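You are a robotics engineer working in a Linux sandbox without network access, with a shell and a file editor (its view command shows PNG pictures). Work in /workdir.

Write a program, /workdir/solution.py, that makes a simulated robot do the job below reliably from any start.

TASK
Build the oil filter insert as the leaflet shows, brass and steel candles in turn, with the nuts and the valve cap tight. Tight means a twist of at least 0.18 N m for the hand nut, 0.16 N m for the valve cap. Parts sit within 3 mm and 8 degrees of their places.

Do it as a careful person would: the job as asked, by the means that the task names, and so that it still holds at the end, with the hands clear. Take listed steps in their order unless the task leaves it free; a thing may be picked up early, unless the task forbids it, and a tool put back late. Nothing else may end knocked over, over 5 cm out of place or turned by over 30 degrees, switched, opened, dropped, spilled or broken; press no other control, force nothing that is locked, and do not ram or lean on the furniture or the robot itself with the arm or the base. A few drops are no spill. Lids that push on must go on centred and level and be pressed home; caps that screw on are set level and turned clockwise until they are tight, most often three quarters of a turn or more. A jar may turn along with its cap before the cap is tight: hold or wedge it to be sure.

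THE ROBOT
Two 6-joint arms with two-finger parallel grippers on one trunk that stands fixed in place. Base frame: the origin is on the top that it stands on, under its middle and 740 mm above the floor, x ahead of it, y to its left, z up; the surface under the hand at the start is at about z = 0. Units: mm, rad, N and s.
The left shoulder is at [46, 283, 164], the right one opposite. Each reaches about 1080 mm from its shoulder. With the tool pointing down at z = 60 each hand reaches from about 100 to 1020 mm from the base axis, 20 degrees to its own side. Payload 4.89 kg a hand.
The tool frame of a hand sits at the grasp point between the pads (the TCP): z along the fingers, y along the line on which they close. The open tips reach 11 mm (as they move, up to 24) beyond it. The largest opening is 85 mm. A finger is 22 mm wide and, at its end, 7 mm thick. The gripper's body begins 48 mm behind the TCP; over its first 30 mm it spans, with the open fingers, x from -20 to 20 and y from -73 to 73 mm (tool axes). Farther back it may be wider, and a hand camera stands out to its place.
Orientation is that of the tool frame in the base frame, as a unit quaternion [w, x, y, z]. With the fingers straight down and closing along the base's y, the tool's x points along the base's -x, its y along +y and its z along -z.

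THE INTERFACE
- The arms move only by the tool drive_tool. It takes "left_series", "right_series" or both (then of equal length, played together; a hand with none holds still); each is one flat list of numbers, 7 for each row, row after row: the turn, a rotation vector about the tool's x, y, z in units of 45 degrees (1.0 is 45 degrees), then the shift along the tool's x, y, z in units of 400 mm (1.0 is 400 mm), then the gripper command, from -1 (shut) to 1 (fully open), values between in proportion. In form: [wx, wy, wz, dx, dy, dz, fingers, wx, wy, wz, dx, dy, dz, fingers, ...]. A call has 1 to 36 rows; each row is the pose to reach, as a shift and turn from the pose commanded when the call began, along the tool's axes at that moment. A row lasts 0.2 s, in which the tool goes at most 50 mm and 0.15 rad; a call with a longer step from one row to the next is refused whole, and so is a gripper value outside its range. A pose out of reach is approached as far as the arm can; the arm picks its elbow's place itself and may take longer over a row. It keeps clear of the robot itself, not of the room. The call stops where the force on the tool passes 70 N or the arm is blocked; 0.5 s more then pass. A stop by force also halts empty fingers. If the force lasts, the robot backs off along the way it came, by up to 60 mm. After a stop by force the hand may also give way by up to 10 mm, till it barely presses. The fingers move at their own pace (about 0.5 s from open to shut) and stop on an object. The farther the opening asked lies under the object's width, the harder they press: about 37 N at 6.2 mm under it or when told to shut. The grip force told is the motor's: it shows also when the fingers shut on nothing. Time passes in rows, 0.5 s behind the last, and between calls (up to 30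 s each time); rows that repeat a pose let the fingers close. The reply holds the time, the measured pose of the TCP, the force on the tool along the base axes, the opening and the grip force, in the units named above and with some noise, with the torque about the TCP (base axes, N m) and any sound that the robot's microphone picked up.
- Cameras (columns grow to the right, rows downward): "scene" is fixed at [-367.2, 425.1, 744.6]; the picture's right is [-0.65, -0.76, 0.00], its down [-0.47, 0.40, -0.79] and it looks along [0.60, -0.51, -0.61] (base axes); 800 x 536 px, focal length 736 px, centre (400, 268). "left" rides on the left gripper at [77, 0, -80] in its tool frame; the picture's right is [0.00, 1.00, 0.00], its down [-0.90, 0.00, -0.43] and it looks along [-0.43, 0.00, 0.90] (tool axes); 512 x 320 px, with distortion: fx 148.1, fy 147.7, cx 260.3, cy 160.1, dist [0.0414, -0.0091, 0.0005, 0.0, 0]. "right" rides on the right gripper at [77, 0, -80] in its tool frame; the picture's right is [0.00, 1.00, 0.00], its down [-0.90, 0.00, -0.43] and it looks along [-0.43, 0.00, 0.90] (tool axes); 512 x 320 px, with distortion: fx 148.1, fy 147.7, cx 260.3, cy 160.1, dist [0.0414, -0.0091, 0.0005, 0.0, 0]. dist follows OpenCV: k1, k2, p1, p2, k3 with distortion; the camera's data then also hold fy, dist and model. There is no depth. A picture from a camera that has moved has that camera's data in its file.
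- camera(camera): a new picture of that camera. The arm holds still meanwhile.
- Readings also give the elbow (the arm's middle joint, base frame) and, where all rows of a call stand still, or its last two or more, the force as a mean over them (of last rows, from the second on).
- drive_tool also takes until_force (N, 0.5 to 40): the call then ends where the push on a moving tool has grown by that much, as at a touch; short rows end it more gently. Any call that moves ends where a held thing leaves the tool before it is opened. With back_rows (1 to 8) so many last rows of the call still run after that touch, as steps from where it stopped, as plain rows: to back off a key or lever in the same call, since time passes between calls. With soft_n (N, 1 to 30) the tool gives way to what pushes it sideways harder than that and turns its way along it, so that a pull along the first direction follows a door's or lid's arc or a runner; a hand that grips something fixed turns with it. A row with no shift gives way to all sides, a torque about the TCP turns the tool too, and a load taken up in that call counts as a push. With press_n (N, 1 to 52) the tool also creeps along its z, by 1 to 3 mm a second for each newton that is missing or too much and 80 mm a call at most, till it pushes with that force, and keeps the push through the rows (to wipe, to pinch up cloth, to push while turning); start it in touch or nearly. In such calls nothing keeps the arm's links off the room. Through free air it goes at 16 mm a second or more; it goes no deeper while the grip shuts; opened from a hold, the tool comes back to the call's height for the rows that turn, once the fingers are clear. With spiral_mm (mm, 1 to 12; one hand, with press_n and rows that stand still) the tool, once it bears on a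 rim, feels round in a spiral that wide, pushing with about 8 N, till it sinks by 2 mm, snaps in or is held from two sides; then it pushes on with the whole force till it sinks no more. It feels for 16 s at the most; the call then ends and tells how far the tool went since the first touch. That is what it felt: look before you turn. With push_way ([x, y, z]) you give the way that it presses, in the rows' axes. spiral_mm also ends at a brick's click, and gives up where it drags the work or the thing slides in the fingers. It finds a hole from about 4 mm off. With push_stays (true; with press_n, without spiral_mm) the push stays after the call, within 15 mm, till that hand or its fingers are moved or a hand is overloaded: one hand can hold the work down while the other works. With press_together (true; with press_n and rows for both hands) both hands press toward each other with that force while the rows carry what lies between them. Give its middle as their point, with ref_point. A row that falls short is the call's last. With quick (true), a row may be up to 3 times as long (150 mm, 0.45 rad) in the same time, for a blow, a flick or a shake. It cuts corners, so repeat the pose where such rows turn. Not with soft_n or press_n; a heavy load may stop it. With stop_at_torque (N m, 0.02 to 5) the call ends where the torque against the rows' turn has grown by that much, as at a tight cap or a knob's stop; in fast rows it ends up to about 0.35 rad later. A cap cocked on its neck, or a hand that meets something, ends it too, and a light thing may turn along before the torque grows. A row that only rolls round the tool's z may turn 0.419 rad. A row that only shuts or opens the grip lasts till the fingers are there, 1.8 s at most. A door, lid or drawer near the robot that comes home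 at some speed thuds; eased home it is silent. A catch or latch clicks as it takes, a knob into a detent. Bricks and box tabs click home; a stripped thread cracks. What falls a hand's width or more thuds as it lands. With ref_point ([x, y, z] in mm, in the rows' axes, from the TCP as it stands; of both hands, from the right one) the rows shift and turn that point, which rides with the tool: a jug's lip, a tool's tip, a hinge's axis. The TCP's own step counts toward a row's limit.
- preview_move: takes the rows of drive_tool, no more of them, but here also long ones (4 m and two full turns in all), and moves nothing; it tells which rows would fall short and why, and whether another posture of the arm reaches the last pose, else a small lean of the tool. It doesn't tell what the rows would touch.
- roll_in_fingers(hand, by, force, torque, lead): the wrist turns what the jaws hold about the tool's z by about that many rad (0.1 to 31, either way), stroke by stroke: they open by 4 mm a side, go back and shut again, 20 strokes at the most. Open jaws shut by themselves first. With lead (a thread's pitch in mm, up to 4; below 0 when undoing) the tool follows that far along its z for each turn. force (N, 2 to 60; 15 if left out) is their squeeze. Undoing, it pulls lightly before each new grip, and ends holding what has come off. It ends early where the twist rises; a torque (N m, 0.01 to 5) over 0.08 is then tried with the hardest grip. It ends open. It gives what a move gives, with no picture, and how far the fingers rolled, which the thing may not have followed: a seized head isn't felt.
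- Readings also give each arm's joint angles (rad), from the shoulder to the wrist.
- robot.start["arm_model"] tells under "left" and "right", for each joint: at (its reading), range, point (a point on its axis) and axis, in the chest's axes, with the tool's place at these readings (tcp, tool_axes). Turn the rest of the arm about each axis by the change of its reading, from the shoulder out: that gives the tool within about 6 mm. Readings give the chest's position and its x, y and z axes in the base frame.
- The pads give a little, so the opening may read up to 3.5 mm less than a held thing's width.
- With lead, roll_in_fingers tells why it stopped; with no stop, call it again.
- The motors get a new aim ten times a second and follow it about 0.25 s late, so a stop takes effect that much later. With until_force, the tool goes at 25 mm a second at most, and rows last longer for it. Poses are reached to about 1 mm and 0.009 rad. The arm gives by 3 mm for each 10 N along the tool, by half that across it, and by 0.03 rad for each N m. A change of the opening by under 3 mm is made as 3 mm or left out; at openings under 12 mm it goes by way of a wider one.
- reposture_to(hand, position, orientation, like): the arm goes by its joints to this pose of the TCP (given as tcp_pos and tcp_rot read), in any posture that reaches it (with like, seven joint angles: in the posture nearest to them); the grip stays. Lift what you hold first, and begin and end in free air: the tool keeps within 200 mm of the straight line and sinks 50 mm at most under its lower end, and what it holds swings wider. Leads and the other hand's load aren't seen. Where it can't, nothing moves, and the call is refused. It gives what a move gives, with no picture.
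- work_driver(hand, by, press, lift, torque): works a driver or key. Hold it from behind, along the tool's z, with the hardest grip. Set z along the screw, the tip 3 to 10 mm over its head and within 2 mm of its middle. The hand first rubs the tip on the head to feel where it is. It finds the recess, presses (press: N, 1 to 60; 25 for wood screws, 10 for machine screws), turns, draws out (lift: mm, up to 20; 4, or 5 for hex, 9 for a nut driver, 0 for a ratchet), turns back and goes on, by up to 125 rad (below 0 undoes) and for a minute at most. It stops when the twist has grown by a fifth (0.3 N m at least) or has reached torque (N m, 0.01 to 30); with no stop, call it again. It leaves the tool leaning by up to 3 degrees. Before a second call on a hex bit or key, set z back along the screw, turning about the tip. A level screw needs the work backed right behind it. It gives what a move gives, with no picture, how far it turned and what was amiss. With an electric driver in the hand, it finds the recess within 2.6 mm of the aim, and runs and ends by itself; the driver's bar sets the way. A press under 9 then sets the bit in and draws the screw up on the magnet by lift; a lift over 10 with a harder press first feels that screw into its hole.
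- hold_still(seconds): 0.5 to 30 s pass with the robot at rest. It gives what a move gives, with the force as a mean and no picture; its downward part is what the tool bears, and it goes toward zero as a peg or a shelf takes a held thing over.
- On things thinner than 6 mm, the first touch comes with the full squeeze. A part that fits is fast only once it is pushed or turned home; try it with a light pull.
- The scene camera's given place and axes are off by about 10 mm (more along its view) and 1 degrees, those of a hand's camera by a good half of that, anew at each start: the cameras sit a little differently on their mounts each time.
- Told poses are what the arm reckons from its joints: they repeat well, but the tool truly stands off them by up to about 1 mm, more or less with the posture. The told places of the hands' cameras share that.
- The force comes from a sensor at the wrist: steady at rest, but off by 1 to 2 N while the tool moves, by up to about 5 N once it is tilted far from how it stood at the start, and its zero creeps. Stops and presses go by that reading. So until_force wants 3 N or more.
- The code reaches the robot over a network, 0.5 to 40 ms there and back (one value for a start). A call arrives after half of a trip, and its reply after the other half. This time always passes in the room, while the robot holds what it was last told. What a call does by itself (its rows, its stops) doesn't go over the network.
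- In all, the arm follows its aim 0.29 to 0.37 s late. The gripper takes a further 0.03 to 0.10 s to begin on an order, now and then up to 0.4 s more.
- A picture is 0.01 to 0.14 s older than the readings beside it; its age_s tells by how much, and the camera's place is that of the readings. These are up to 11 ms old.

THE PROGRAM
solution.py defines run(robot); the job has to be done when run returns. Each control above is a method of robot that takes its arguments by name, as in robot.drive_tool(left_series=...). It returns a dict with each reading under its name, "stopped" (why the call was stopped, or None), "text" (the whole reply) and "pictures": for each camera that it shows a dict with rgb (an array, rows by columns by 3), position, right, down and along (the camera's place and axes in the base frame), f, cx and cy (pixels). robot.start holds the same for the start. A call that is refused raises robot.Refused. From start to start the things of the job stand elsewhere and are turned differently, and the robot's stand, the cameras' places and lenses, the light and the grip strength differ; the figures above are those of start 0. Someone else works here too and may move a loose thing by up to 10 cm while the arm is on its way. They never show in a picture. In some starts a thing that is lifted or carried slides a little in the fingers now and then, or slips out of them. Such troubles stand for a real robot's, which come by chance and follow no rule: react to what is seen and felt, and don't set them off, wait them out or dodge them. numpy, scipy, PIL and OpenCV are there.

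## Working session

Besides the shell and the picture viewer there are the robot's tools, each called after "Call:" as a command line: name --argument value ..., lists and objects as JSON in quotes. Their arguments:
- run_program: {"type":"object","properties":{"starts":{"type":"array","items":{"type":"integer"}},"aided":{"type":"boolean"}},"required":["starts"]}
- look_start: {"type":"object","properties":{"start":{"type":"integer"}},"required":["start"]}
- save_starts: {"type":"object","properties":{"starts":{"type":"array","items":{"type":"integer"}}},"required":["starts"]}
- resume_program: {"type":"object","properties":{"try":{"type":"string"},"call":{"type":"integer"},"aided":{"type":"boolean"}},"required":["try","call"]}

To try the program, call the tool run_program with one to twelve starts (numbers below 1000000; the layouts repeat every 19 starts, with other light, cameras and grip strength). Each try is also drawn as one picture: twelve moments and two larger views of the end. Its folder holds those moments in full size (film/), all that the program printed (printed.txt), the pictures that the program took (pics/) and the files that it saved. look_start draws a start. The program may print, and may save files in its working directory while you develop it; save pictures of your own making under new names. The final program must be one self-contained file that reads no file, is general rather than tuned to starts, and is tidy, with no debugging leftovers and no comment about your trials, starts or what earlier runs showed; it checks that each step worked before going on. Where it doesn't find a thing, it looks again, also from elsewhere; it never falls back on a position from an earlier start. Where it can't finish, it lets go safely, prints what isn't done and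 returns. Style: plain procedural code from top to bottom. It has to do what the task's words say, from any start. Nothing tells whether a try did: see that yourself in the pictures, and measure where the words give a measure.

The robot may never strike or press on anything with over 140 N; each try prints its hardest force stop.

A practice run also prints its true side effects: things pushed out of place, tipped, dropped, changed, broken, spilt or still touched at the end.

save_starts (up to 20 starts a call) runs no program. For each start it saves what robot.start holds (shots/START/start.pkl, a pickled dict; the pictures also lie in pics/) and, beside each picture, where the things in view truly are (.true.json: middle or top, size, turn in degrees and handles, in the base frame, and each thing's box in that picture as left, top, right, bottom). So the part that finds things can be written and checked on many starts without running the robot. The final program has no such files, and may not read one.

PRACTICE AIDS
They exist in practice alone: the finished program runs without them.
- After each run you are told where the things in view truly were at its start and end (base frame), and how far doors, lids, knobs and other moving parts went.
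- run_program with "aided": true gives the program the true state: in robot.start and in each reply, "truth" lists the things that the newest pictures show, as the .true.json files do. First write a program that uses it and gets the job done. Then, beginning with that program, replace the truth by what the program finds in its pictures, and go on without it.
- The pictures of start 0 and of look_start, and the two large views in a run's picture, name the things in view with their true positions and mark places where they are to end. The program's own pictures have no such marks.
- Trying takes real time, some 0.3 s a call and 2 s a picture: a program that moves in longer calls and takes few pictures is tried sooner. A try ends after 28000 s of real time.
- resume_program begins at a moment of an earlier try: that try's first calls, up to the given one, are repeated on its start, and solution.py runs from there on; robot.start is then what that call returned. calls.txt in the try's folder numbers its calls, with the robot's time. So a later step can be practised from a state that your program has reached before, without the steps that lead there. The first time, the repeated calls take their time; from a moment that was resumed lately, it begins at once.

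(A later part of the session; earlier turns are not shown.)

```bash
cd /workdir; cat src/10_head.py src/20_camera.py src/30_base.py
```

```text
"""Build the lube oil filter insert of the leaflet with two arms, guided by the hand cameras and by touch.

Lengths are in mm, forces in N and yaws in degrees, all in the base frame unless a name says otherwise.
"""
from functools import lru_cache
from itertools import islice, product

import cv2
import numpy as np
from scipy.optimize import least_squares
from scipy.spatial.transform import Rotation

SIDE = {"left": 1.0, "right": -1.0}
OTHER = {"left": "right", "right": "left"}

# A hand camera's told place and its right, down and along axes in the tool frame.
CAMERA_AT = np.array([77.0, 0.0, -80.0])
CAMERA_AXES = Rotation.from_euler("zy", (90, -25.5), degrees=True).as_matrix()

# The filter's base and top plate.
RIM, DECK, RING, STUD_TOP = 76.0, 22.0, 56.0, 127.0
PLATE, STUD_HOLE, TIP_HOLE = 6.2, 4.65, 6.25
TABLE = np.array([345.0, 610.0])        # half the table's depth and width, as far as they are searched
TINT = np.array([-0.11, 0.0, 0.16])     # the table's red, green and blue over its green, as logarithms
SURE = 0.40         # a sighting has to score this much
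RAISING = 55        # the hand's lean as it takes a lying part in order to stand it up
NEAR_EDGE = -515.0  # the table's right edge, with the wall beyond it, is never nearer than this
SAFE = 150.0        # nothing of the job stands higher than this

# The loose parts: how many there are, the outer radius, the full height, the height of the top face, how far the
# fingers reach down over that face, and the height at which the part rests. "rings" are the circles on the face.
# "edges" are all circles that show: height, radius, and whether the near half (1), the far half (-1) or all (0).
# "under" are those that show from the foot's side, for the short parts that have a right way up.
# "mouth" is the height of the part's foot where it meets its socket or stud, "seat" where it is home, and "deep"
# how far the fingers can push it where that is less: to the start of its thread, or till they touch the neck.
CANDLE = dict(count=3, radius=11.0, height=100.0, face=89.5, grip=20.0, rest=0.0, mouth=22.0, seat=10.0, rings=(10.9,),
              edges=((1, 10.6, 1), (13.4, 11, 1), (85, 11, 1), (90.2, 10.5, -1), (90.7, 5, 1)))
KINDS = {
    "plate": dict(count=1, radius=76.0, height=34.0, face=6.0, grip=-2.5, rest=0.0, mouth=127.0, seat=100.0,
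                  rings=(76.2,), edges=((PLATE, 76.1, 0), (34, 8.45, 0))),
    "magnet": dict(count=1, radius=13.0, height=70.0, face=70.0, grip=22.0, rest=0.0, mouth=22.0, seat=10.0,
                   rings=(12.7,), edges=((1.5, 13, 1), (69, 12.7, 0))),
    "brass candle": CANDLE,
    "steel candle": CANDLE,
    "spacer": dict(count=3, radius=9.0, height=78.0, face=78.0, grip=22.0, rest=0.0, mouth=127.0, seat=22.0,
                   rings=(8.8, 4.3), edges=((1, 8.9, 1), (78, 8.9, -1), (77.7, 4.5, 0))),
    "washer": dict(count=3, radius=11.0, height=4.0, face=4.0, grip=5.0, rest=14.0, mouth=127.0, seat=106.0,
                   deep=107.5, rings=(11.0, 4.2), edges=((1.5, 11, 1), (3.3, 10.9, -1), (3.2, 4.8, 0))),
    "nut": dict(count=3, radius=13.0, height=14.0, face=14.0, grip=11.0, rest=0.0, mouth=127.0, seat=110.0,
                deep=118.0, pitch=1.25, turns=6, tight=0.18, rings=(12.7, 4.1), edges=((0, 13, 1), (14, 12.8, 0), (13.6, 4, 0))),
    "poppet": dict(count=1, radius=8.0, height=16.0, face=16.0, grip=7.0, rest=0.0, mouth=134.0, seat=106.0,
                   deep=125.0, rings=(8.0,), edges=((2.7, 7.9, 1), (16, 7.75, 0)),
                   under=((0, 5.5, 0), (2.7, 8, -1), (16, 7.75, 1))),
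    "spring": dict(count=1, radius=8.0, height=20.0, face=20.0, grip=8.0, rest=0.0, mouth=134.0, seat=122.0,
                   rings=(7.8, 4.8), edges=((1.5, 8, 1), (20, 7.8, -1), (20.8, 5, 0))),
    "cap": dict(count=1, radius=16.8, height=24.0, face=24.0, grip=16.0, rest=0.0, mouth=142.0, seat=120.0,
                deep=127.0, pitch=1.5, turns=3, tight=0.16, rings=(16.0,), edges=((0, 16.8, 1), (23.5, 16.3, -1)),
                under=((0, 12.6, 0), (0, 16.3, -1), (23.5, 16.6, 1))),
}

# The leaflet's order. The angles count anticlockwise from a stud; None is the middle.
STEPS = [("magnet", None)]
for part_kind, first in (("brass candle", 40), ("steel candle", 80), ("spacer", 0)):
    STEPS += [(part_kind, first + 120 * k) for k in range(3)]
STEPS += [("plate", None)] + [(part_kind, 120 * k) for part_kind in ("washer", "nut") for k in range(3)]
STEPS += [("poppet", None), ("spring", None), ("cap", None)]

now = {}            # the newest readings
aim = {}            # each hand's commanded place, axes, yaw and opening
# Till they are seen, the table's right edge counts as near and the leaflet as wide as the table.
job = {"base": None, "loose": [], "built": [], "rack": [], "failed": [], "hand": None, "shunned": None, "held": None,
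       "sweeps": 0, "edge": NEAR_EDGE, "leaflet": (np.array([510.0, 0.0]), 0, 999)}
calibration = {hand: np.zeros(6) for hand in SIDE}   # each camera's offset from its told pose: mm and 0.01 rad
camera_gaps = {hand: [] for hand in SIDE}
camera_casts = {hand: [] for hand in SIDE}


def ramp(value, low, high):
    """0 at low, 1 at high and beyond."""
    return np.clip((value - low) / (high - low), 0, 1)


def heading(degrees):
    return np.array([np.cos(np.radians(degrees)), np.sin(np.radians(degrees))])


def upright(yaw):
    """Tool axes with the fingers straight down; the camera looks along the yaw."""
    cos, sin = heading(yaw)
    return np.array([[-cos, -sin, 0], [-sin, cos, 0], [0, 0, -1.0]])


def tool_pose(hand):
    w, x, y, z = now[hand + "_tcp_rot"]
    return np.array(now[hand + "_tcp_pos"], float), Rotation.from_quat([x, y, z, w]).as_matrix()


def fingertip(width):
    """How far the tips reach beyond the TCP at an opening."""
    return np.interp(width, (0, 17, 25, 34, 51, 70, 85), (24.3, 24.1, 23.7, 23.0, 20.7, 16.2, 10.8))


def gripper_boxes(width):
    """The pads, finger links and palm as convex bodies: their corners in the tool frame."""
    tip, half = fingertip(width), width / 2
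    levels = [((tip, 11, half, half + 7.5), (tip - 38, 11, half, half + 9)),
              ((tip - 20, 7, half + 5, half + 9), (tip - 45, 9, half + 2, half + 22)),
              ((tip - 38, 14, half - 1, half + 16), (-48, 20, 0.3 * half + 10, 0.3 * half + 60)),
              ((-48, 20, 0, 0.3 * half + 60), (-70, 20, 0, 0.3 * half + 60))]
    return [np.array([(sx * depth, side * y, z) for z, depth, *ys in level for y in ys for sx in (-1, 1)])
            for level in levels for side in (-1, 1)]

# ---------------------------------------------------------------- pictures

def make_view(hand, picture, width):
    """Turn a hand camera's picture into a view: told pose, lens, and the pixels that the gripper leaves free."""
    u, _, vt = np.linalg.svd(np.array([picture["right"], picture["down"], picture["along"]], float).T)
    tool_axes = u @ vt @ CAMERA_AXES.T
    # The camera's told place and the tool's readings differ by a steady millimetre or so; keep to the readings.
    if len(camera_gaps[hand]) < 12:
        camera_gaps[hand].append(picture["position"] - tool_axes @ CAMERA_AT - tool_pose(hand)[0])
    place = picture["position"] - np.median(camera_gaps[hand], 0)
    view = {"hand": hand, "told": (place, u @ vt), "tool": (place - tool_axes @ CAMERA_AT, tool_axes), "width": width,
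            "lens": (picture["f"], picture.get("fy", picture["f"]), picture["cx"], picture["cy"]),
            "dist": picture.get("dist", [0] * 5)}
    mask_gripper(view, picture["rgb"].shape[:2])
    develop(view, picture["rgb"].astype(np.float32))
    return view


def develop(view, rgb):
    """Give a view its colours, balanced on the table in the camera's first pictures, and its tones for finding edges."""
    casts = camera_casts[view["hand"]]
    if len(casts) < 7:
        spots = np.insert(make_grid((330, 0), (180, 400), 8).reshape(-1, 2), 2, 0, axis=1)
        pixels = project(view, spots)
        colours = np.log(sample(rgb, pixels)[sample(view["free"], pixels) > 0.99] + 8)
        if len(colours) > 100:
            casts.append(np.median(colours - colours[:, 1:2], 0))
    gain = TINT - np.median(casts or [TINT], 0)
    balanced = (cv2.GaussianBlur(rgb, (0, 0), 0.6) + 8) * np.exp(gain - gain.min()) - 8
    view["rgb"] = balanced.clip(0, 255).round().astype(np.uint8)
    view["tone"] = cv2.GaussianBlur(16 * np.sqrt(rgb + 10), (0, 0), 0.5)


def mask_gripper(view, size):
    free = np.zeros(size, np.uint8)
    free[3:-3, 3:-3] = 1
    place, axes = view["tool"]
    for box in gripper_boxes(view["width"]):
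        corners = project(view, place + box @ axes.T)
        cv2.fillConvexPoly(free, cv2.convexHull(np.clip(corners, -2000, 2000).round().astype(np.int32)), 0)
    view["free"] = cv2.erode(free, np.ones((3, 3), np.uint8)).astype(np.float32)


def eye(view):
    """The camera's true place and axes: the told ones, corrected by the calibration."""
    place, axes = view["told"]
    shift = view.get("trial", calibration[view["hand"]])
    return place + axes @ shift[:3], axes @ cv2.Rodrigues(shift[3:] / 100)[0]


def project(view, points):
    place, axes = eye(view)
    q = (points - place) @ axes
    depth = np.maximum(q[..., 2], 1.0)
    x, y = q[..., 0] / depth, q[..., 1] / depth
    k1, k2, p1, p2, k3 = view["dist"]
    fx, fy, cx, cy = view["lens"]
    r2 = np.minimum(x * x + y * y, 4.5)
    gain = 1 + r2 * (k1 + r2 * (k2 + r2 * k3))
    return np.stack([fx * (x * gain + 2 * p1 * x * y + p2 * (r2 + 2 * x * x)) + cx,
                     fy * (y * gain + p1 * (r2 + 2 * y * y) + 2 * p2 * x * y) + cy], -1)


def sample(image, pixels, how=cv2.INTER_LINEAR):
    """Image values at a list or a grid of pixels; zero outside the image."""
    grid = np.clip(pixels, -99, 9999).astype(np.float32)
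    if grid.ndim == 2:
        return cv2.remap(image, grid[:, None], None, how)[:, 0]
    return cv2.remap(image, grid, None, how)


def colour_shares(rgb):
    """How red, yellow, wooden, green and blue each pixel is, from 0 to 1, and how light, as a logarithm."""
    r, g, b = (np.log(rgb[..., k] + 8) for k in range(3))
    return {"red": ramp(r - g, 0.4, 0.7), "yellow": ramp(g - b, 0.2, 0.5) * ramp(r - g, -0.1, 0.05),
            "wood": ramp(g - b, 0.1, 0.22) * ramp(g - b, 0.65, 0.5) * ramp(r - g, 0.04, 0.13) * ramp(r - g, 0.45, 0.35),
            "green": ramp(np.minimum(g - r, g - b), 0.04, 0.14), "blue": ramp(b - r, 0.08, 0.24) * ramp(b - g, 0.02, 0.1),
            "light": (r + g) / 2 - 4.5}


# ---------------------------------------------------------------- fitting outlines to edges

def circle(centre, radius, count, axes=np.eye(3)):
    """Points of a circle and their tangents, side by side in one array."""
    angle = np.arange(count) * 2 * np.pi / count
    cos, sin = np.cos(angle)[:, None], np.sin(angle)[:, None]
    return np.hstack([centre + radius * (cos * axes[:, 0] + sin * axes[:, 1]), cos * axes[:, 1] - sin * axes[:, 0]])


def hidden(points, place, solids):
    """Which points lie behind one of the upright cylinders (x, y, radius, foot, top), seen from a place."""
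    behind = np.zeros(len(points), bool)
    ray = place - points
    for x, y, radius, foot, top in solids:
        first = np.maximum((foot - points[:, 2]) / ray[:, 2], 0)
        last = (top - points[:, 2]) / ray[:, 2]
        start = points[:, :2] - (x, y)
        nearest = np.clip(-(start * ray[:, :2]).sum(1) / (ray[:, :2] ** 2).sum(1).clip(1e-9), first, last)
        behind |= (last > first) & (np.hypot(*(start + nearest[:, None] * ray[:, :2]).T) < radius)
    return behind


def find_edges(view, pixels, normals, reach):
    """For each pixel: how far along its normal the best edge lies, and how strong that edge is."""
    steps = np.arange(-reach - 0.75, reach + 0.76, 0.25)
    line = pixels[:, None] + steps[:, None] * normals[:, None]
    aside = 0.8 * normals[:, None, ::-1] * (-1, 1)
    strips = [sample(view["tone"], line + k * aside, cv2.INTER_CUBIC) for k in (-1, 0, 1)]
    tone = sum(strips) / 3
    slope = np.linalg.norm(tone[:, 4:] - tone[:, :-4], axis=2)
    steps = steps[2:-2]
    rows = np.arange(len(pixels))
    best = np.argmax(slope[:, 1:-1] * np.exp(-0.5 * (steps[1:-1] / reach) ** 2), 1) + 1
    before, peak, after = slope[rows, best - 1], slope[rows, best], slope[rows, best + 1]
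    offset = steps[best] + 0.25 * np.clip(0.5 * (before - after) / np.minimum(before - 2 * peak + after, -1e-6), -1, 1)
    across = np.linalg.norm(strips[2][rows, best + 2] - strips[0][rows, best + 2], axis=1) / 1.6
    return offset, peak - across


def fit(views, outline, start, spread, reaches=(3, 2, 1.5, 1.2), solids=()):
    """Move the numbers in start until outline(numbers, view) lies on the edges in the views.

    outline gives points with tangents and a weight for each; spread says how far each number may be off.
    Returns the numbers and the share of the visible outline that found its edge.
    """
    start, spread = np.array(start, float), np.array(spread, float)
    numbers = start.copy()
    loose = np.nonzero(spread)[0]
    stiffness = np.diag((0.5 / spread[loose]) ** 2)
    support = 0.0
    for reach in reaches:
        slopes, offsets, strengths, weights = [], [], [], []
        for view in views:
            line, weight = outline(numbers, view)
            pixels = project(view, line[:, :3])
            tangents = project(view, line[:, :3] + 0.1 * line[:, 3:]) - pixels
            normals = tangents[:, ::-1] * (-1, 1) / np.linalg.norm(tangents, axis=1, keepdims=True).clip(1e-9)
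            weight = weight * (sample(view["free"], pixels) > 0.99) * ~hidden(line[:, :3], eye(view)[0], solids)
            offset, strength = find_edges(view, pixels, normals, reach)
            columns = []
            for k in loose:
                moved = outline(numbers + 0.01 * np.eye(len(numbers))[k], view)[0]
                columns.append(((project(view, moved[:, :3]) - pixels) * normals).sum(1) / 0.01)
            slopes.append(np.stack(columns, 1))
            offsets.append(offset)
            strengths.append(strength)
            weights.append(weight)
        slope, offset, strength, weight = map(np.concatenate, (slopes, offsets, strengths, weights))
        step = np.zeros(len(loose))
        for k in range(8):
            trust = weight * ramp(strength, 2, 14) / (1 + ((offset - slope @ step) / (reach * max(0.2, 0.6 - 0.1 * k))) ** 2)
            step = np.linalg.solve(slope.T @ (slope * trust[:, None]) + stiffness,
                                   slope.T @ (trust * offset) + stiffness @ (start - numbers)[loose])
        numbers[loose] += step
        support = (weight * ramp(strength, 1.5, 5.5) * (abs(offset - slope @ step) < 0.6)).sum() / max(weight.sum(), 12)
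    return numbers, support


# ---------------------------------------------------------------- top-down maps

def make_grid(middle, half, cell):
    xs, ys = (np.arange(m - h, m + h + 0.01, cell) for m, h in zip(middle, np.broadcast_to(half, 2)))
    return np.stack(np.meshgrid(xs, ys, indexing="ij"), -1)


def level_maps(views, grid, height):
    """Lay the views on the level plane at this height and average them.

    Only what truly lies at this height agrees between views. Gives the edge directions (as cosine and sine
    of twice their angle), the lightness and the colour shares.
    """
    cell = grid[1, 0, 0] - grid[0, 0, 0]
    names = ("cos", "sin", "light", "red", "yellow", "wood", "green", "blue")
    total = {name: np.zeros((2, *grid.shape[:2]), np.float32) for name in names}
    for view in views:
        place = eye(view)[0]
        inside = [np.nonzero(abs(axis - at) < 1.5 * (place[2] - height))[0]
                  for axis, at in ((grid[:, 0, 0], place[0]), (grid[0, :, 1], place[1]))]
        if min(map(len, inside)) < 5:
            continue
        window = tuple(slice(index[0], index[-1] + 1) for index in inside)
        points = np.dstack([grid[window], np.full(grid[window].shape[:2], height)]).astype(np.float32)
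        pixels = project(view, points)
        distance = np.linalg.norm(points - place, axis=2)
        weight = (sample(view["free"], pixels) > 0.99) * (200 / distance) ** 2 * ((place[2] - height) / distance) ** 2
        tone, rgb = sample(view["tone"], pixels, cv2.INTER_CUBIC), sample(view["rgb"], pixels).astype(np.float32)
        dx, dy = cv2.Scharr(tone, -1, 0, 1) / 32, cv2.Scharr(tone, -1, 1, 0) / 32
        xx, yy, xy = (dx * dx).sum(2), (dy * dy).sum(2), (dx * dy).sum(2)
        scale = xx + yy + (7 * cell * view["lens"][0] / distance) ** 2
        # Glare bleaches a colour, so it hardly counts for the colour shares.
        unbleached = 0.05 + 0.95 * ramp(rgb[..., 1], 254, 235)
        for name, value in {"cos": (xx - yy) / scale, "sin": 2 * xy / scale, **colour_shares(rgb)}.items():
            share = weight if name in names[:3] else weight * unbleached
            total[name][0][window] += value * share
            total[name][1][window] += share
    return {"cell": cell, **{name: value / (seen + 0.01) for name, (value, seen) in total.items()}}


def ring_score(maps, radius):
    """For each cell: how well a circle of this radius round it lies on edges."""
    half = int(radius / maps["cell"]) + 3
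    x, y = np.mgrid[-half:half + 1, -half:half + 1] * maps["cell"]
    ring = np.exp(-0.5 * ((np.hypot(x, y) - radius) / (0.6 * maps["cell"])) ** 2)
    twice = 2 * np.arctan2(y, x)
    return sum(cv2.filter2D(maps[name], -1, (ring * wave(twice) / ring.sum()).astype(np.float32),
                            borderType=cv2.BORDER_CONSTANT) for name, wave in (("cos", np.cos), ("sin", np.sin)))


def band_mean(maps, name, inner, outer):
    """For each cell: the mean of a map between two radii round it."""
    half = int(outer / maps["cell"]) + 1
    radius = np.hypot(*np.mgrid[-half:half + 1, -half:half + 1]) * maps["cell"]
    band = ((radius >= inner) & (radius <= outer)).astype(np.float32)
    return cv2.filter2D(maps[name], -1, band / band.sum(), borderType=cv2.BORDER_REPLICATE)


def best_cell(score, grid):
    index = np.unravel_index(np.argmax(score), score.shape)
    return grid[index], float(score[index])

# ---------------------------------------------------------------- the base and the cameras' calibration

def on_ring(pose, degrees):
    """The place on the ring of studs and sockets that lies so far round from the first stud."""
    return pose[:2] + RING * heading(pose[2] + degrees)


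def base_outline(pose, view=None):
    """The base's rim, socket rims and stud tops; pose is x, y and the yaw of a stud."""
    rings = [circle(np.r_[pose[:2], DECK], RIM, 100), circle(np.r_[pose[:2], DECK], 13.4, 24)]
    for degrees in range(0, 360, 40):
        if degrees % 120:
            rings.append(circle(np.r_[on_ring(pose, degrees), DECK], 11.25, 24))
        else:
            rings.append(circle(np.r_[on_ring(pose, degrees), STUD_TOP], 2.85, 14))
    line = np.vstack(rings)
    return line, np.ones(len(line))


def pattern_yaw(score, grid, middle, radius, places):
    """The yaw, from 0 to 120, at which holes at these angles on a ring round the middle score best."""
    yaws = np.arange(0, 120, 1.0)
    spots = middle + radius * np.moveaxis(heading(yaws[:, None] + places), 0, -1)
    cells = (spots - grid[0, 0]) / (grid[1, 0, 0] - grid[0, 0, 0])
    return yaws, sample(score, cells[..., ::-1]).mean(1)


def spot_base(views, middle, half):
    """The empty base's pose within a window of the table, and how well it fits."""
    grid = make_grid(middle, np.add(half, RIM + 5), 1.5)
    maps = level_maps(views, grid, DECK)
    place, _ = best_cell(ring_score(maps, RIM) + 2 * band_mean(maps, "green", 0, RIM), grid)
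    yaws, score = pattern_yaw(ring_score(maps, 11.25), grid, place, RING, np.array([40, 80, 160, 200, 280, 320]))
    return fit(views, base_outline, np.r_[place, yaws[np.argmax(score)]], (9, 9, 9), (4, 3, 2, 1.5))


def calibrate(views, rough):
    """Find a hand camera's true mounting from views of the base at several yaws and heights."""
    hand = views[0]["hand"]

    def outline(numbers, view):
        view["trial"] = numbers[3:]
        return base_outline(numbers[:3])

    singles = [spot_base([view], rough, 40)[0] for view in views]
    for pose in singles:
        pose[2] = singles[0][2] + (pose[2] - singles[0][2] + 60) % 120 - 60
    spots = [project(view, base_outline(pose)[0][:, :3]) for view, pose in zip(views, singles)]

    def misses(numbers):
        gaps = [project(view, outline(numbers, view)[0][:, :3]) - spot for view, spot in zip(views, spots)]
        return np.r_[np.ravel(gaps), numbers[3:] * (1, 1, 1, 6, 6, 6)]

    numbers = least_squares(misses, np.r_[np.median(singles, 0), calibration[hand]], loss="soft_l1").x
    numbers, support = fit(views, outline, numbers, (9, 9, 9, 9, 9, 9, 2, 2, 2), (4, 3, 2, 2, 1.5, 1.2, 1.2))
    calibration[hand] = numbers[3:]
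    for view in views:
        del view["trial"]
    return numbers[:3], support
```

```bash
cd /workdir; cat src/40_parts.py src/60_survey.py
```

```text
# ---------------------------------------------------------------- finding the loose parts

def part_outline(kind, foot, axes, view):
    """The edges of a round part whose foot is here and whose axis is the third of the axes."""
    shape, axis = KINDS[kind], axes[:, 2]
    toward = axes.T @ (eye(view)[0] - foot)
    away, bearing = np.hypot(*toward[:2]), np.arctan2(toward[1], toward[0])
    aslant = away > 2 * shape["radius"]
    under = "under" in shape and toward[2] < shape["face"] / 2 + 0.6 * away
    lines, weights = [], []
    for k, (height, radius, side) in enumerate(shape["edges"] + shape.get("under", ())):
        count = int(14 + 1.6 * radius)
        facing = np.cos(np.arange(count) * 2 * np.pi / count - bearing)
        lines.append(circle(foot + height * axis, radius, count, axes))
        if under != (k >= len(shape["edges"])):
            weights.append(np.zeros(count))
        elif (height - toward[2] if under else toward[2] - height) > 0.3 * away:
            weights.append((side * facing >= 0.3 * abs(side)) * (1.0 if height > 2 or under else 0.5) * (aslant or side < 1))
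        else:
            weights.append((facing >= 0.3) * float(radius > shape["radius"] - 2.8))
    heights = np.arange(3, shape["face"] - 2, 3.0)[:, None]
    flank = np.arccos(shape["radius"] / max(away, shape["radius"]))
    for angle in (bearing - flank, bearing + flank):
        rim = foot + shape["radius"] * axes[:, :2] @ (np.cos(angle), np.sin(angle))
        lines.append(np.hstack([rim + heights * axis, np.tile(axis, (len(heights), 1))]))
        weights.append(np.full(len(heights), 0.7 * aslant))
    return np.vstack(lines), np.concatenate(weights)


def plate_outline(foot, axes, view=None):
    """The top plate's rim, its nine holes and the mouth of its neck; the first axis points to a stud hole."""
    face = foot + PLATE * axes[:, 2]
    lines = [circle(face, RIM, 100, axes), circle(foot + KINDS["plate"]["height"] * axes[:, 2], 8.45, 24, axes)]
    for degrees in range(0, 360, 40):
        lines.append(circle(face + RING * axes[:, :2] @ heading(degrees), TIP_HOLE if degrees % 120 else STUD_HOLE, 16, axes))
    line = np.vstack(lines)
    return line, np.ones(len(line))


def spun(yaw):
    return Rotation.from_euler("z", yaw, degrees=True).as_matrix()


def loose_part(kind, place, rest, way=None, flipped=False):
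    """A part that rests at this place and height. If it lies on its side, way is the yaw from its foot to its top.

    Which way up a short part is can be told only from close by; till then it is in doubt.
    """
    doubt = 10 < KINDS[kind]["height"] < 30 and rest == 0
    return {"kind": kind, "place": place, "rest": rest, "way": way, "flipped": flipped, "doubt": doubt}


def part_pose(part):
    """A loose part's foot and axes."""
    shape, spot = KINDS[part["kind"]], np.r_[part["place"], part["rest"]]
    if part["flipped"]:
        return spot + (0, 0, shape["face"]), np.diag([1.0, -1, -1])
    if part["way"] is None:
        return spot, np.eye(3)
    axes = spun(part["way"])[:, ::-1] * (-1, 1, 1)
    return spot + (0, 0, shape["radius"]) - shape["face"] / 2 * axes[:, 2], axes


def fit_loose(views, part, solids=(), reaches=(2.5, 2, 1.5, 1.2)):
    """The part as the views show it near where it is thought to be, and the support of its outline."""
    def moved(change):
        return {**part, "place": part["place"] + change[:2], "way": None if part["way"] is None else part["way"] + change[2]}

    change, support = fit(views, lambda change, view: part_outline(part["kind"], *part_pose(moved(change)), view),
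                          np.zeros(3), (5, 5, 8 * (part["way"] is not None)), reaches, solids)
    return moved(change), support


def fit_attitude(views, part, solids):
    """The part standing, upside down or lying, whichever suits these close views best."""
    kind = part["kind"]
    attitudes = [(None, False), (None, "under" in KINDS[kind]), *[(way, False) for way in range(0, 360, 20)]]
    fits = [fit_loose(views, loose_part(kind, part["place"], 0.0, *attitude), solids, (4, 3, 2, 1.5, 1.2)) for attitude in attitudes]
    log("  attitude", kind, np.array([s for _, s in fits[:2]]), np.array([(p["way"], s) for p, s in sorted(fits[2:], key=lambda f: -f[1])[:3]]).ravel())
    return max(fits, key=lambda found: found[1])[0]


def nearest_views(views, place):
    """The few views that show this spot of the table best."""
    def distance(view):
        spot = np.r_[place, 20]
        return np.linalg.norm(eye(view)[0] - spot) + 999 * (1 - sample(view["free"], project(view, spot[None]))[0])

    return sorted(views, key=distance)[:5]


def standing_maps(level, kind, rest):
    """For each cell: how well the edges, and how well the colours, suit a part of this kind standing there.

    level gives the top-down maps for a height.
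    """
    shape = KINDS[kind]
    radius, face = shape["radius"], level(shape["face"] + rest)
    edges = np.mean([ring_score(face, r) for r in shape["rings"]], 0).clip(0)
    inner = shape["rings"][1] + 1.5 if shape["rings"][1:] else 0
    top = {name: band_mean(face, name, inner, radius - 1.5) for name in ("red", "yellow", "green", "blue", "light")}
    contrast = top["light"] - band_mean(level(0), "light", radius + 6, radius + 20)
    grey = ramp(top["red"] + top["yellow"] + top["green"], 0.7, 0.3)
    colours = ramp(top["blue"], 0.9, 0.5)
    if kind != "plate":
        colours *= ramp(band_mean(level(0), "blue", radius + 6, radius + 20), 0.05, 0.25)
    if kind == "brass candle":
        colours *= ramp(band_mean(level(45), "yellow", 0, 7), 0.2, 0.6) * ramp(band_mean(level(75), "yellow", 0, 7), 0.05, 0.2)
    elif kind == "steel candle":
        body = [band_mean(level(45), name, 0, 7) for name in ("red", "yellow", "green", "blue")]
        colours *= grey * ramp(sum(body[:3]), 0.5, 0.2) * ramp(body[3], 1.0, 0.7)
    elif kind == "magnet":
        body = band_mean(level(30), "light", 0, 9) - band_mean(level(0), "light", 25, 45)
        colours *= grey * ramp(np.minimum(body, contrast), -0.05, -0.3)
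    elif kind == "spacer":
        colours *= ramp(top["red"], 0.1, 0.5) * ramp(band_mean(level(45), "red", 0, 6), 0.1, 0.5)
    elif kind == "spring":
        beside = np.maximum(band_mean(face, "yellow", radius + 3, radius + 7), band_mean(level(45), "yellow", 0, 7))
        colours *= ramp(top["yellow"], 0.25, 0.65) * ramp(beside, 0.9, 0.45)
    elif kind == "cap":
        colours *= ramp(top["yellow"] + 0.4 * ramp(contrast, 0.3, 0.7), 0.4, 0.7)
    elif kind == "washer":
        colours *= ramp(band_mean(face, "wood", 13, 24), 0.02, 0.09) * ramp(top["yellow"] + top["green"], 0.8, 0.4) if rest else grey
    elif kind == "nut":
        colours *= grey * ramp(top["light"] - band_mean(face, "light", 0, 2.5), 0.0, 0.2) * ramp(contrast, -0.7, -0.4)
    elif kind == "poppet":
        solid = band_mean(face, "light", 0, 3) - band_mean(face, "light", 10, 12)
        colours *= grey * ramp(solid, 0.1, 0.45) * ramp(contrast, 0.1, 0.45)
    else:
        colours *= grey
    return edges, colours


def lying_maps(level, kind):
    """For each cell: how well the edges and the colours suit a part of this kind lying there, and along which yaw."""
    shape, maps = KINDS[kind], level(KINDS[kind]["radius"])
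    spots = make_grid((0, 0), 51, maps["cell"])
    edges, ways = np.zeros((2, *maps["cos"].shape))
    for way in range(0, 180, 5):
        along, aside = abs(spots @ heading(way)) - shape["face"] / 2, abs(spots @ heading(way + 90)) - 1.05 * shape["radius"]
        flanks, ends = np.exp(-0.5 * (aside / 1.3) ** 2) * (along < 0), np.exp(-0.5 * (along / 2) ** 2) * (aside < 0)
        pattern = (0.4 * ends / ends.sum() - 0.7 * flanks / flanks.sum()).astype(np.float32)
        score = cv2.filter2D(np.dstack([maps["cos"], maps["sin"]]) @ heading(2 * way), -1, pattern, borderType=cv2.BORDER_CONSTANT)
        edges, ways = np.maximum(edges, score), np.where(score > edges, way, ways)
    body = {name: band_mean(maps, name, 0, shape["radius"] - 2) for name in ("red", "yellow", "green", "blue", "wood")}
    own = {"brass candle": body["yellow"], "spring": body["yellow"], "cap": body["yellow"], "spacer": body["red"]}
    colours = ramp(own[kind], 0.2, 0.5) if kind in own else ramp(body["red"] + body["yellow"] + body["green"] + body["wood"], 0.7, 0.3)
    return edges, colours * ramp(body["blue"], 0.9, 0.5) * ramp(band_mean(level(0), "blue", 20, 50), 0.1, 0.4), ways


def sight(views, grid, allowed, wanted, taken):
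    """The likeliest spots for each wanted kind, standing or fallen, as parts with a score."""
    level = lru_cache(5)(lambda height: level_maps(views, grid, height))
    for kind, count in wanted.items():
        shape = KINDS[kind]
        options = [(rest, *standing_maps(level, kind, rest), None) for rest in {shape["rest"], 0.0}]
        if kind not in ("plate", "washer"):
            options.append((0.0, *lying_maps(level, kind)))
        for rest, edges, colours, ways in options:
            score = edges * colours * allowed
            for x, y, radius, _, _ in taken + job["rack"] * (rest == 0):
                score[np.hypot(grid[..., 0] - x, grid[..., 1] - y) < radius + shape["radius"] - 4] = 0
            for _ in range(count + 2):
                cell = np.unravel_index(np.argmax(score), score.shape)
                if score[cell] < 0.1:
                    break
                for way in [None] if ways is None else [ways[cell], ways[cell] + 180]:
                    part, support = fit_loose(nearest_views(views, grid[cell]), loose_part(kind, grid[cell], rest, way), taken,
                                              (2, 1.5, 1.2) if way is None else (4, 3, 2, 1.5, 1.2))
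                    yield part, (0.8 if way is not None and part["doubt"] else 1) * np.sqrt(score[cell] * colours[cell] * support)
                score[np.linalg.norm(grid - grid[cell], axis=2) < 20] = 0


def overlap(part, other):
    return any(np.hypot(a[0] - b[0], a[1] - b[1]) < a[2] + b[2] - 5 for a in part_solids(part) for b in part_solids(other))


def table_middle():
    return TABLE + (-20, job["edge"])


def detect(views, middle, half, wanted, taken):
    """Find parts in a window of the table: wanted gives how many of each kind, taken lists solids to skip.

    The likeliest sighting claims its spot first.
    """
    grid, found = make_grid(middle, np.add(half, 45), 1.5), []
    free = room_gaps(np.insert(grid.reshape(-1, 2), 2, 0, axis=1)).reshape(grid.shape[:2]) > 5
    allowed = (abs(grid - middle) <= half).all(2) & free & (abs(grid - table_middle()) < TABLE).all(2)
    sightings = sight(views, grid, allowed, wanted, taken)
    for part, score in sorted(sightings, key=lambda sighting: (sighting[0]["kind"] != "plate", -sighting[1])):
        enough = sum(other["kind"] == part["kind"] for other in found) >= wanted[part["kind"]]
        if score > SURE and not enough and not any(overlap(part, other) for other in found):
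            log("   found", part["kind"], part["place"], part["rest"], part["way"], score)
            found.append(part)
    return found

# ---------------------------------------------------------------- looking over the table

def look_from(robot, hand, poses):
    """Views from those of the poses that the hand can reach."""
    take_turn(robot, hand)
    views = []
    for pose in poses:
        way = route(hand, pose)
        if reachable(robot, hand, way) and move(robot, hand, *way):
            views.append(look(robot, hand))
    return views


def sweep(robot, hand, z):
    """Views of this hand's half of the table."""
    stops = ((340, 400, 90), (520, 420, 0), (520, 190, 0), (470, -20, -50), (320, 20, -60), (200, 120, -80), (290, 210, 20))
    return look_from(robot, hand, [pose_at((x, y * SIDE[hand]), z, yaw * SIDE[hand]) for x, y, yaw in stops])


def stand_for(hand, spot, least):
    """The place nearest to a spot that is in front of the leaflet and at least so far from the arm's column."""
    away = np.minimum(spot, (520, 900)) - shoulder(hand)
    return shoulder(hand) + away * np.clip(np.linalg.norm(away), least, 720) / np.linalg.norm(away)


def clear_pose(hand, pose):
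    """The pose, raised as far as it takes to keep the hand off the things on the table."""
    hull, solids = gripper_points(aim[hand]["width"]), all_solids(hand)
    while pose[2] < SAFE + 25 and clearance(hand, pose, hull, solids) < 10:
        pose = raised(pose, 15)
    return pose


def circle_round(robot, hand, middle, z):
    """Views of a spot from four sides at this height, or from as near to that as the arm can stand."""
    views = []
    for least in (280, 400):
        stand = stand_for(hand, middle, least)
        yaws = arm_yaw(hand, stand) + np.array([-135, -45, 45, 135])
        if aim[hand]["pose"][3] > yaws.mean():
            yaws = yaws[::-1]
        if len(views) < 3:
            views += look_from(robot, hand, [clear_pose(hand, pose_at(stand, z, yaw)) for yaw in yaws])
    return views


def views_round(robot, middle, z):
    """Views of a spot from the hand that suits it best."""
    hand = min(SIDE, key=lambda hand: abs(np.linalg.norm(middle - shoulder(hand)) - 420) + 150 * (hand != job["hand"]))
    return circle_round(robot, hand, middle, z) or circle_round(robot, OTHER[hand], middle, z)


def inspect(robot, part):
    """Find out from close by which way up a part is."""
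    views = views_round(robot, part["place"], 2 * KINDS[part["kind"]]["radius"] + 38)
    if views:
        part.update(fit_attitude(views, part, filter_solids() + loose_solids(part)))
    part["doubt"] = False
    log("inspected", part)


def missing():
    """How many parts of each kind are neither built, held nor known to stand somewhere."""
    known = [part["kind"] for part in job["loose"] + [job["held"]] if part] + [kind for kind, _ in job["built"]]
    return {kind: shape["count"] - known.count(kind) for kind, shape in KINDS.items() if shape["count"] > known.count(kind)}


def forget(part):
    job["loose"] = [other for other in job["loose"] if other is not part]


def take_stock(views, middle, half):
    """Forget the parts in a window of the table that the views no longer show there, and find the missing ones."""
    for part in list(job["loose"]):
        if (abs(part["place"] - middle) <= half).all():
            seen, support = fit_loose(nearest_views(views, part["place"]), part, filter_solids() + loose_solids(part))
            if support < 0.35 or np.linalg.norm(seen["place"] - part["place"]) > 4:
                log("GONE", part, seen["place"], support)
                forget(part)
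    job["loose"] += detect(views, middle, half, missing(), filter_solids()[:1] + loose_solids())
    log("stock: missing", missing())
    map_rack()


def look_again(robot, middle):
    """Take stock of what stands round a spot."""
    views = views_round(robot, middle, SAFE + 55)
    if views:
        take_stock(views, middle, 135)


def search_table(robot):
    """Take stock of the whole table, from another height than the last time."""
    job["sweeps"] += 1
    hands, z = sorted(SIDE, key=lambda hand: hand != job["hand"]), (215, 180, 250)[job["sweeps"] % 3]
    views = [view for hand in hands for view in sweep(robot, hand, z)]
    if views:
        take_stock(views, table_middle(), TABLE)


def calibrate_on_base(robot, hand, views):
    """Find the base, starting from this hand's views, and calibrate its camera on it. Gives the close views, or none."""
    for attempt in range(3):
        views = sweep(robot, hand, 220 + 40 * attempt) if attempt else views
        rough = spot_base(views, (320, 0), (230, 400))[0][:2]
        stand = stand_for(hand, rough, 300 + 60 * attempt)
        stops = [(0, 0, 165, 120), (0, 0, 165, 0), (0, 0, 165, -120), (60, 70, 245, -60), (0, -70, 245, 60)]
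        close = look_from(robot, hand, [pose_at(stand + (dx, dy), z, arm_yaw(hand, stand) + turn * SIDE[hand])
                                        for dx, dy, z, turn in stops])
        pose, support = calibrate(close, rough) if len(close) > 3 else (None, 0)
        log("calibrated", hand, pose, support, calibration[hand])
        if support > 0.5:
            job["base"] = pose
            return close
        calibration[hand] = np.zeros(6)
    return []


def survey(robot):
    """Map the room, calibrate both cameras and find every part. False if the base isn't found."""
    sweeps = {hand: sweep(robot, hand, 215) for hand in SIDE}
    views = sweeps["left"] + sweeps["right"]
    map_room(views)
    for hand in ("right", "left"):
        close = calibrate_on_base(robot, hand, sweeps[hand])
        if not close:
            return False
        views += close
    map_room(views)
    take_stock(views, table_middle(), TABLE)
    # The parts are laid out the right way up.
    for part in job["loose"]:
        part["doubt"] &= part["way"] is not None
    return True


def has_plate():
    return ("plate", None) in job["built"]


def filter_outline(pose, view):
    """The edges of the filter as it is built so far that tell where it stands."""
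    if has_plate():
        line = plate_outline(np.r_[pose[:2], KINDS["plate"]["seat"]], spun(pose[2]))[0]
        line = np.vstack([line] + [circle(np.r_[on_ring(pose, degrees), STUD_TOP], 2.85, 20) for degrees in (0, 120, 240)])
    else:
        line = base_outline(pose)[0]
    return line, np.ones(len(line))


def screens():
    """The base and all else that may hide an edge of the filter, a little wider than they are."""
    return [(x, y, radius + 1.5, foot, top) for x, y, radius, foot, top in filter_solids()] + loose_solids()


def fit_filter(views, reaches=(3, 2, 1.5, 1.2)):
    """The filter's pose in the views, starting from where it is thought to be, and the support of its outline."""
    return fit(views, filter_outline, job["base"], (3, 3, 3), reaches, screens()[1:] + held_solids(views[-1]))


def refit_filter(view):
    """Bring the filter's pose up to date from a view. False if it isn't where it was."""
    pose, support = fit_filter([view])
    log("  filter", pose - job["base"], support)
    if support > 0.45:
        job["base"] = pose
    return support > 0.45


def find_filter(robot, hand):
    """Look for the filter round where it last stood."""
    last = job["base"]
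    for lift in (30, 110):
        views = circle_round(robot, hand, last[:2], SAFE + hang(hand) + lift)
        if not views:
            continue
        grid = make_grid(last[:2], 220, 1.5)
        maps = level_maps(views, grid, KINDS["plate"]["seat"] + PLATE if has_plate() else DECK)
        place = best_cell(ring_score(maps, RIM) + (not has_plate()) * band_mean(maps, "green", 0, RIM), grid)[0]
        fits = []
        for turn in range(-56, 57, 8):
            job["base"] = np.r_[place, last[2] + turn]
            fits.append(fit_filter(views, (4, 3, 2, 1.5)))
        job["base"], support = max(fits, key=lambda found: found[1])
        log("FILTER found", job["base"], support, "was", last)
        if support > 0.5:
            return True
        job["base"] = last
    return False
```

```bash
cd /workdir; cat src/50_motion.py
```

```text
# ---------------------------------------------------------------- moving
# A pose is x, y, z of the TCP, then yaw, pitch and roll; with no pitch and roll the fingers point straight down.

def pose_at(place, z, yaw, pitch=0.0, roll=0.0):
    return np.array([place[0], place[1], z, yaw, pitch, roll], float)


def pose_axes(pose):
    return upright(pose[3]) @ Rotation.from_rotvec([pose[5], pose[4], 0], degrees=True).as_matrix()


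def pose_of(place, axes, near_yaw):
    """The pose with this place and these axes whose yaw is nearest to the one given."""
    down = np.array([0, 0, -1.0])
    level = Rotation.align_vectors([down], [axes[:, 2]])[0].as_matrix() @ axes
    yaw = near_yaw + (np.degrees(np.arctan2(-level[1, 0], -level[0, 0])) - near_yaw + 180) % 360 - 180
    roll, pitch, _ = Rotation.from_matrix(upright(yaw).T @ axes).as_rotvec(degrees=True)
    return np.r_[place, yaw, pitch, roll]


def shoulder(hand):
    return np.array([60.0, 420.0 * SIDE[hand]])


def arm_yaw(hand, place):
    """The yaw at which the last joint is in the middle of its range, with the hand over this place."""
    dx, dy = place[:2] - shoulder(hand)
    return np.degrees(np.arctan2(dy, dx) + SIDE[hand] * np.arcsin(min(1.0, 133 / np.hypot(dx, dy))))


def adopt_readings(hand):
    """Take the measured pose as the commanded one, as the robot does after a stop."""
    place, axes = tool_pose(hand)
    joints = now[hand + "_joint angles"]
    aim[hand].update(place=place, axes=axes, pose=pose_of(place, axes, SIDE[hand] * np.degrees(joints[6] - joints[0])))


def rows_for(hand, poses):
    rows, turn = [], np.zeros(3)
    for pose in poses:
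        # Past half a turn, the rotation vector keeps growing instead of flipping over.
        short = Rotation.from_matrix(aim[hand]["axes"].T @ pose_axes(pose)).as_rotvec()
        turn = min(short, short * (1 - 2 * np.pi / max(np.linalg.norm(short), 1e-6)),
                   key=lambda option: np.linalg.norm(option - turn))
        shift = aim[hand]["axes"].T @ (pose[:3] - aim[hand]["place"]) / 400
        rows += [*turn / (np.pi / 4), *shift, aim[hand]["width"] / 42.6 - 1]
    return {hand + "_series": [float(value) for value in rows]}


def between(start, waypoints, step, turn):
    """Poses along the waypoints, at most so many mm and degrees apart."""
    poses = []
    for end in waypoints:
        count = int(np.ceil(max(np.linalg.norm((end - start)[:3]) / step, np.linalg.norm((end - start)[3:]) / turn, 0.5)))
        poses += [start + (end - start) * (k + 1) / count for k in range(count)]
        start = end
    return poses


def move(robot, hand, *waypoints, step=42.0, **options):
    """Drive a hand through the waypoints. True if it got there with nothing stopping it."""
    poses = between(aim[hand]["pose"], waypoints, step, 7.5)
    poses.append(poses[-1])
    while poses:
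        count = 36
        while abs(np.array(poses[:count])[:, 3] - aim[hand]["pose"][3]).max() > 170:
            count -= 1
        batch, poses = poses[:count], poses[count:]
        reply = robot.drive_tool(**rows_for(hand, batch), **options)
        now.update(reply)
        end = batch[-1]
        place, axes = tool_pose(hand)
        error = Rotation.from_matrix(pose_axes(end).T @ axes).as_rotvec()
        if reply["stopped"] or np.linalg.norm(place - end[:3]) > 6 or np.linalg.norm(error) > 0.04:
            log("stop", hand, end, place, reply["stopped"], now[hand + "_wrist_force"])
            adopt_readings(hand)
            return False
        # The arm lands a little off its aim each time; the readings slowly correct the belief about that aim.
        trust = 0.3 if np.linalg.norm(end[:3] - aim[hand]["pose"][:3]) > 10 and not poses and not options else 0.0
        aim[hand].update(pose=end, place=end[:3] + trust * (place - end[:3]),
                         axes=pose_axes(end) @ Rotation.from_rotvec(trust * error).as_matrix())
    return True


def raised(pose, by):
    return pose + (0, 0, by, 0, 0, 0)


def set_fingers(robot, hand, width):
    """Open or shut the fingers on the spot; gives the opening that they came to."""
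    aim[hand]["width"] = float(np.clip(width, 0, 85.2))
    now.update(robot.drive_tool(**{hand + "_series": [0, 0, 0, 0, 0, 0, aim[hand]["width"] / 42.6 - 1]}))
    return now[hand + "_width"]


def hang(hand):
    """How far the fingers, or what they hold, may reach under the TCP."""
    return max(25.0, np.linalg.norm(job["held"]["foot"])) + 8 if job["held"] and hand == job["hand"] else 25.0


def at_height(pose, z):
    """The pose at this height on the way down to a pose: straight over it, or back along the hand's lean beside a column."""
    beside = min(np.linalg.norm(pose[:2] - shoulder(hand)) for hand in SIDE) < 190
    return np.r_[pose[:2] - beside * (z - pose[2]) * pose_axes(pose)[:2, 2], z, pose[3:]]


def route(hand, pose, extra=0.0):
    """Waypoints to a pose by way of a height that clears the work and stays under the parked hand."""
    start = aim[hand]["pose"]
    first, last = (at_height(end, np.clip(end[2], SAFE + hang(hand) + extra, 300)) for end in (start, pose))
    # The hand crosses over and turns well in front of the leaflet, and swings round the arm's own column.
    near, far = (np.r_[min(end[0], 520), end[1:]] for end in (first, last))
    way = [first, near, far, last, pose]
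    line = far[:2] - near[:2]
    share = np.clip((shoulder(hand) - near[:2]) @ line / max(line @ line, 1), 0, 1)
    middle = near + share * (far - near)
    away = middle[:2] - shoulder(hand)
    if 0 < share < 1 and np.linalg.norm(away) < 300:
        middle[:2] = shoulder(hand) + away * 300 / np.linalg.norm(away)
        way.insert(2, middle)
    return [point for k, point in enumerate(way) if np.abs(point - ([start] + way)[k]).max() > 0.01] or [pose]


def reachable(robot, hand, waypoints):
    """Whether the arm can follow the waypoints, and keeps off the room and the other arm with all that it carries."""
    hull, solids = gripper_points(aim[hand]["width"]), robot_solids(hand)
    if job["held"] and hand == job["hand"]:
        hull = np.vstack([hull, circle(job["held"]["foot"], KINDS[job["held"]["kind"]]["radius"], 24, job["held"]["axes"])[:, :3]])
    if any(clearance(hand, pose, hull, solids) < -1 for pose in between(waypoints[0], waypoints, 30, 15)[1:]):
        log("  no room on the way", hand, waypoints[-1])
        return False
    try:
        poses = between(aim[hand]["pose"], waypoints, 150, 30)
        return "fall short" not in robot.preview_move(**rows_for(hand, poses))["text"]
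    except robot.Refused:
        return False


def rise(robot, hand):
    """Go up out of the work, slowly at first."""
    start, top = aim[hand]["pose"], SAFE + hang(hand) + 5
    if top > start[2]:
        move(robot, hand, at_height(start, min(start[2] + 25, top)), step=10)
        move(robot, hand, at_height(start, top))


def park_pose(hand):
    """High over the table, with the upper arm upright and its housing turned away from the work."""
    return pose_at((411, 222 * SIDE[hand]), 620, 0)


def park(robot, hand):
    return any(move(robot, hand, *route(hand, park_pose(hand), extra)) for extra in (35, 100))


def take_turn(robot, hand):
    """Make this the working hand; the other one gets out of its way."""
    if job["hand"] not in (None, hand):
        park(robot, job["hand"])
    job["hand"] = hand


def look(robot, hand):
    return make_view(hand, robot.camera(camera=hand)["pictures"][hand], now[hand + "_width"])


# ---------------------------------------------------------------- what stands in the way

def built_place(kind, degrees):
    return job["base"][:2] if degrees is None else on_ring(job["base"], degrees)


def filter_solids():
    """The base and what is built on it, as upright cylinders (x, y, radius, foot, top)."""
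    solids = [(*job["base"][:2], RIM - 1, 0, DECK - 1)]
    solids += [(*on_ring(job["base"], degrees), 4, DECK, STUD_TOP - 1) for degrees in (0, 120, 240)]
    for kind, degrees in job["built"]:
        place, seat = built_place(kind, degrees), KINDS[kind]["seat"]
        solids.append((*place, KINDS[kind]["radius"] - 0.5, seat, seat + KINDS[kind]["face"] - 1))
        if kind == "plate" or "candle" in kind:
            solids.append((*place, 12 if kind == "plate" else 3, seat, seat + KINDS[kind]["height"] - 1))
    return solids


def held_pose(tool):
    """The held part's foot and axes in the base frame."""
    return tool[0] + tool[1] @ job["held"]["foot"], tool[1] @ job["held"]["axes"]


def held_solids(view):
    if job["held"] is None:
        return []
    shape, foot = KINDS[job["held"]["kind"]], held_pose(view["tool"])[0]
    return [(*foot[:2], shape["radius"] + 1.5, foot[2], foot[2] + shape["face"])]


def part_solids(part):
    shape, rest = KINDS[part["kind"]], part["rest"]
    if part["way"] is None:
        return [(*part["place"], shape["radius"], rest, rest + shape["face"]),
                (*part["place"], 14 if part["kind"] == "plate" else 4, rest, rest + shape["height"])]
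    foot, axes = part_pose(part)
    return [(*(foot + along * axes[:, 2])[:2], shape["radius"] + 1, rest, rest + 2 * shape["radius"])
            for along in np.arange(5, shape["height"], 7)]


def loose_solids(but=None):
    return [solid for part in job["loose"] if part is not but for solid in part_solids(part)]


def robot_solids(hand):
    """The camera mast, both columns, and the shoulder and upper arm of the arm that is parked while this hand works."""
    other = OTHER[hand]
    inward = heading(arm_yaw(other, park_pose(other)) - 90 * SIDE[other])
    return [(0, 0, 50, 0, 70), (45, 0, 35, 0, 115), (-20, 0, 30, 0, 600),
            (*shoulder(hand), 88, 0, 40), (*shoulder(other), 88, 0, 40), (*shoulder(hand), 62, 0, 230),
            *[(*(shoulder(other) + offset * inward), 62, 0, 650) for offset in (0, 80, 155)]]


def all_solids(hand, but=None):
    return filter_solids() + loose_solids(but) + job["rack"] + robot_solids(hand)


def gripper_points(width):
    """Points about 7 mm apart all over the gripper, its camera and the wrist, in the tool frame."""
    bodies, points = gripper_boxes(width), []
    for x, y, z in (((45, 105), (-25, 25), (-66, -110)), ((-38, 38), (-55, 55), (-70, -130)), ((-40, 40), (-40, 40), (-130, -230))):
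        bodies.append(np.array([(a, b, c) for c in z for b in y for a in x]))
    for body in bodies:
        corners = body.reshape(2, 2, 2, 3)
        shares = [np.linspace(0, 1, 2 + int(np.linalg.norm(np.diff(corners, axis=k), axis=3).max() / 7)) for k in range(3)]
        block = np.einsum("ia,jb,kc,ijkd->abcd", *[np.array([1 - share, share]) for share in shares], corners)
        skin = np.ones(block.shape[:3], bool)
        skin[1:-1, 1:-1, 1:-1] = False
        points.append(block[skin])
    return np.vstack(points)


def arm_balls(hand, pose):
    """The elbow and the wrist's links at this pose, as balls (x, y, z, radius)."""
    back = -pose_axes(pose)[:, 2]
    wrist = pose[:3] + 242 * back
    yaw = arm_yaw(hand, wrist)
    ahead, left = np.r_[heading(yaw), 0], np.r_[heading(yaw + 90), 0]
    link = np.cross(left, back) / np.linalg.norm(np.cross(left, back))
    root = np.r_[shoulder(hand), 164]
    out, up = (wrist - 100 * link - root) @ ahead, (wrist - 100 * link - root)[2]
    span = np.hypot(out, up)
    slope = np.arctan2(up, out) + np.arccos(np.clip((425 ** 2 + span ** 2 - 392 ** 2) / (2 * 425 * span), -1, 1))
    elbow = root + 425 * (np.cos(slope) * ahead + (0, 0, np.sin(slope))) - 27 * SIDE[hand] * left
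    corners = root + out * ahead + (0, 0, up) + 13 * SIDE[hand] * left, wrist - 100 * link, wrist + 10 * link
    links = np.vstack([np.linspace(*corners[:2], 4), np.linspace(*corners[1:], 4)[1:]])
    return np.vstack([np.r_[elbow, 57], np.insert(links, 3, 43, axis=1)])


def room_gaps(points):
    """How far each point is from the wall on the right and its two ribs, the post behind the table, and the leaflet."""
    x, y, z = points.T
    ribs = [np.hypot(np.maximum(abs(x - at) - 28, 0), np.maximum(y - job["edge"], 0)) for at in (-246, 515)]
    foot, yaw, half = job["leaflet"]
    behind, aside = ((points[:, :2] - foot) @ heading(yaw + turn) for turn in (0, 90))
    leaflet = np.max([abs(aside) - half, 0.47 * z - 0.88 * behind, z - 270], 0)
    return np.min([y - job["edge"] + 68, *ribs, 668 - x, leaflet], 0)


def clearance(hand, pose, hull, solids):
    """The least gap between the arm with this hull, at this pose and on the way down to it, and the things round it."""
    balls = np.vstack([np.insert(pose[:3] + hull @ pose_axes(pose).T, 3, 0, axis=1), arm_balls(hand, pose)])
    x, y, z, size = balls.T
    gap = min((z - size)[np.r_[hull[:, 2] < -40, size[len(hull):] > 0]].min() - 4, (room_gaps(balls[:, :3]) - size).min() - 5)
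    for at_x, at_y, radius, _, top in solids:
        gap = min(gap, (np.maximum(np.sqrt((x - at_x) ** 2 + (y - at_y) ** 2) - radius, z - top) - size).min())
    return gap


def map_room(views):
    """Find the table's right edge, where the wall begins, and the foot of the leaflet, which is 420 mm wide."""
    grid = make_grid((480, -150), (280, 650), 4.0)
    table = level_maps(views, grid, 0.0)["blue"]
    ys = grid[0, :, 1]
    job["edge"] = min(NEAR_EDGE, max(ys[(table[grid[:, 0, 0] < 460].mean(0) < 0.15) & (ys < -400)], default=ys[0]) + 4)
    spots, sightings = make_grid((0, 0), (40, 248), 4.0), []
    for yaw in range(-8, 9):
        behind, aside = spots @ heading(yaw), abs(spots @ heading(yaw + 90))
        pattern = (abs(behind) < 30) * (aside < 240) * np.where((behind > 0) & (aside < 210), -1, 1)
        score = cv2.filter2D(table, -1, pattern.astype(np.float32)) * (abs(grid[..., 0] - 540) < 90)
        sightings.append((*best_cell(score, grid), yaw))
    foot, _, yaw = max(sightings, key=lambda sighting: sighting[1])
    job["leaflet"] = (foot, yaw, 212)
    log("room", job["edge"], job["leaflet"])


def map_rack():
    """The rack is a rail under the washers with a cross foot at each end."""
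    places = np.array([part["place"] for part in job["loose"] if part["rest"] == KINDS["washer"]["rest"]])
    if len(places) == 3:
        middle = places.mean(0)
        along = np.linalg.svd(places - middle)[2][0]
        across = along[::-1] * (-1, 1)
        spots = [middle + k * along for k in range(-84, 85, 6)]
        spots += [middle + end * along + k * across for end in (-88, 88) for k in range(-24, 25, 8)]
        job["rack"] = [(*spot, 6.5, 0, 14) for spot in spots]
```

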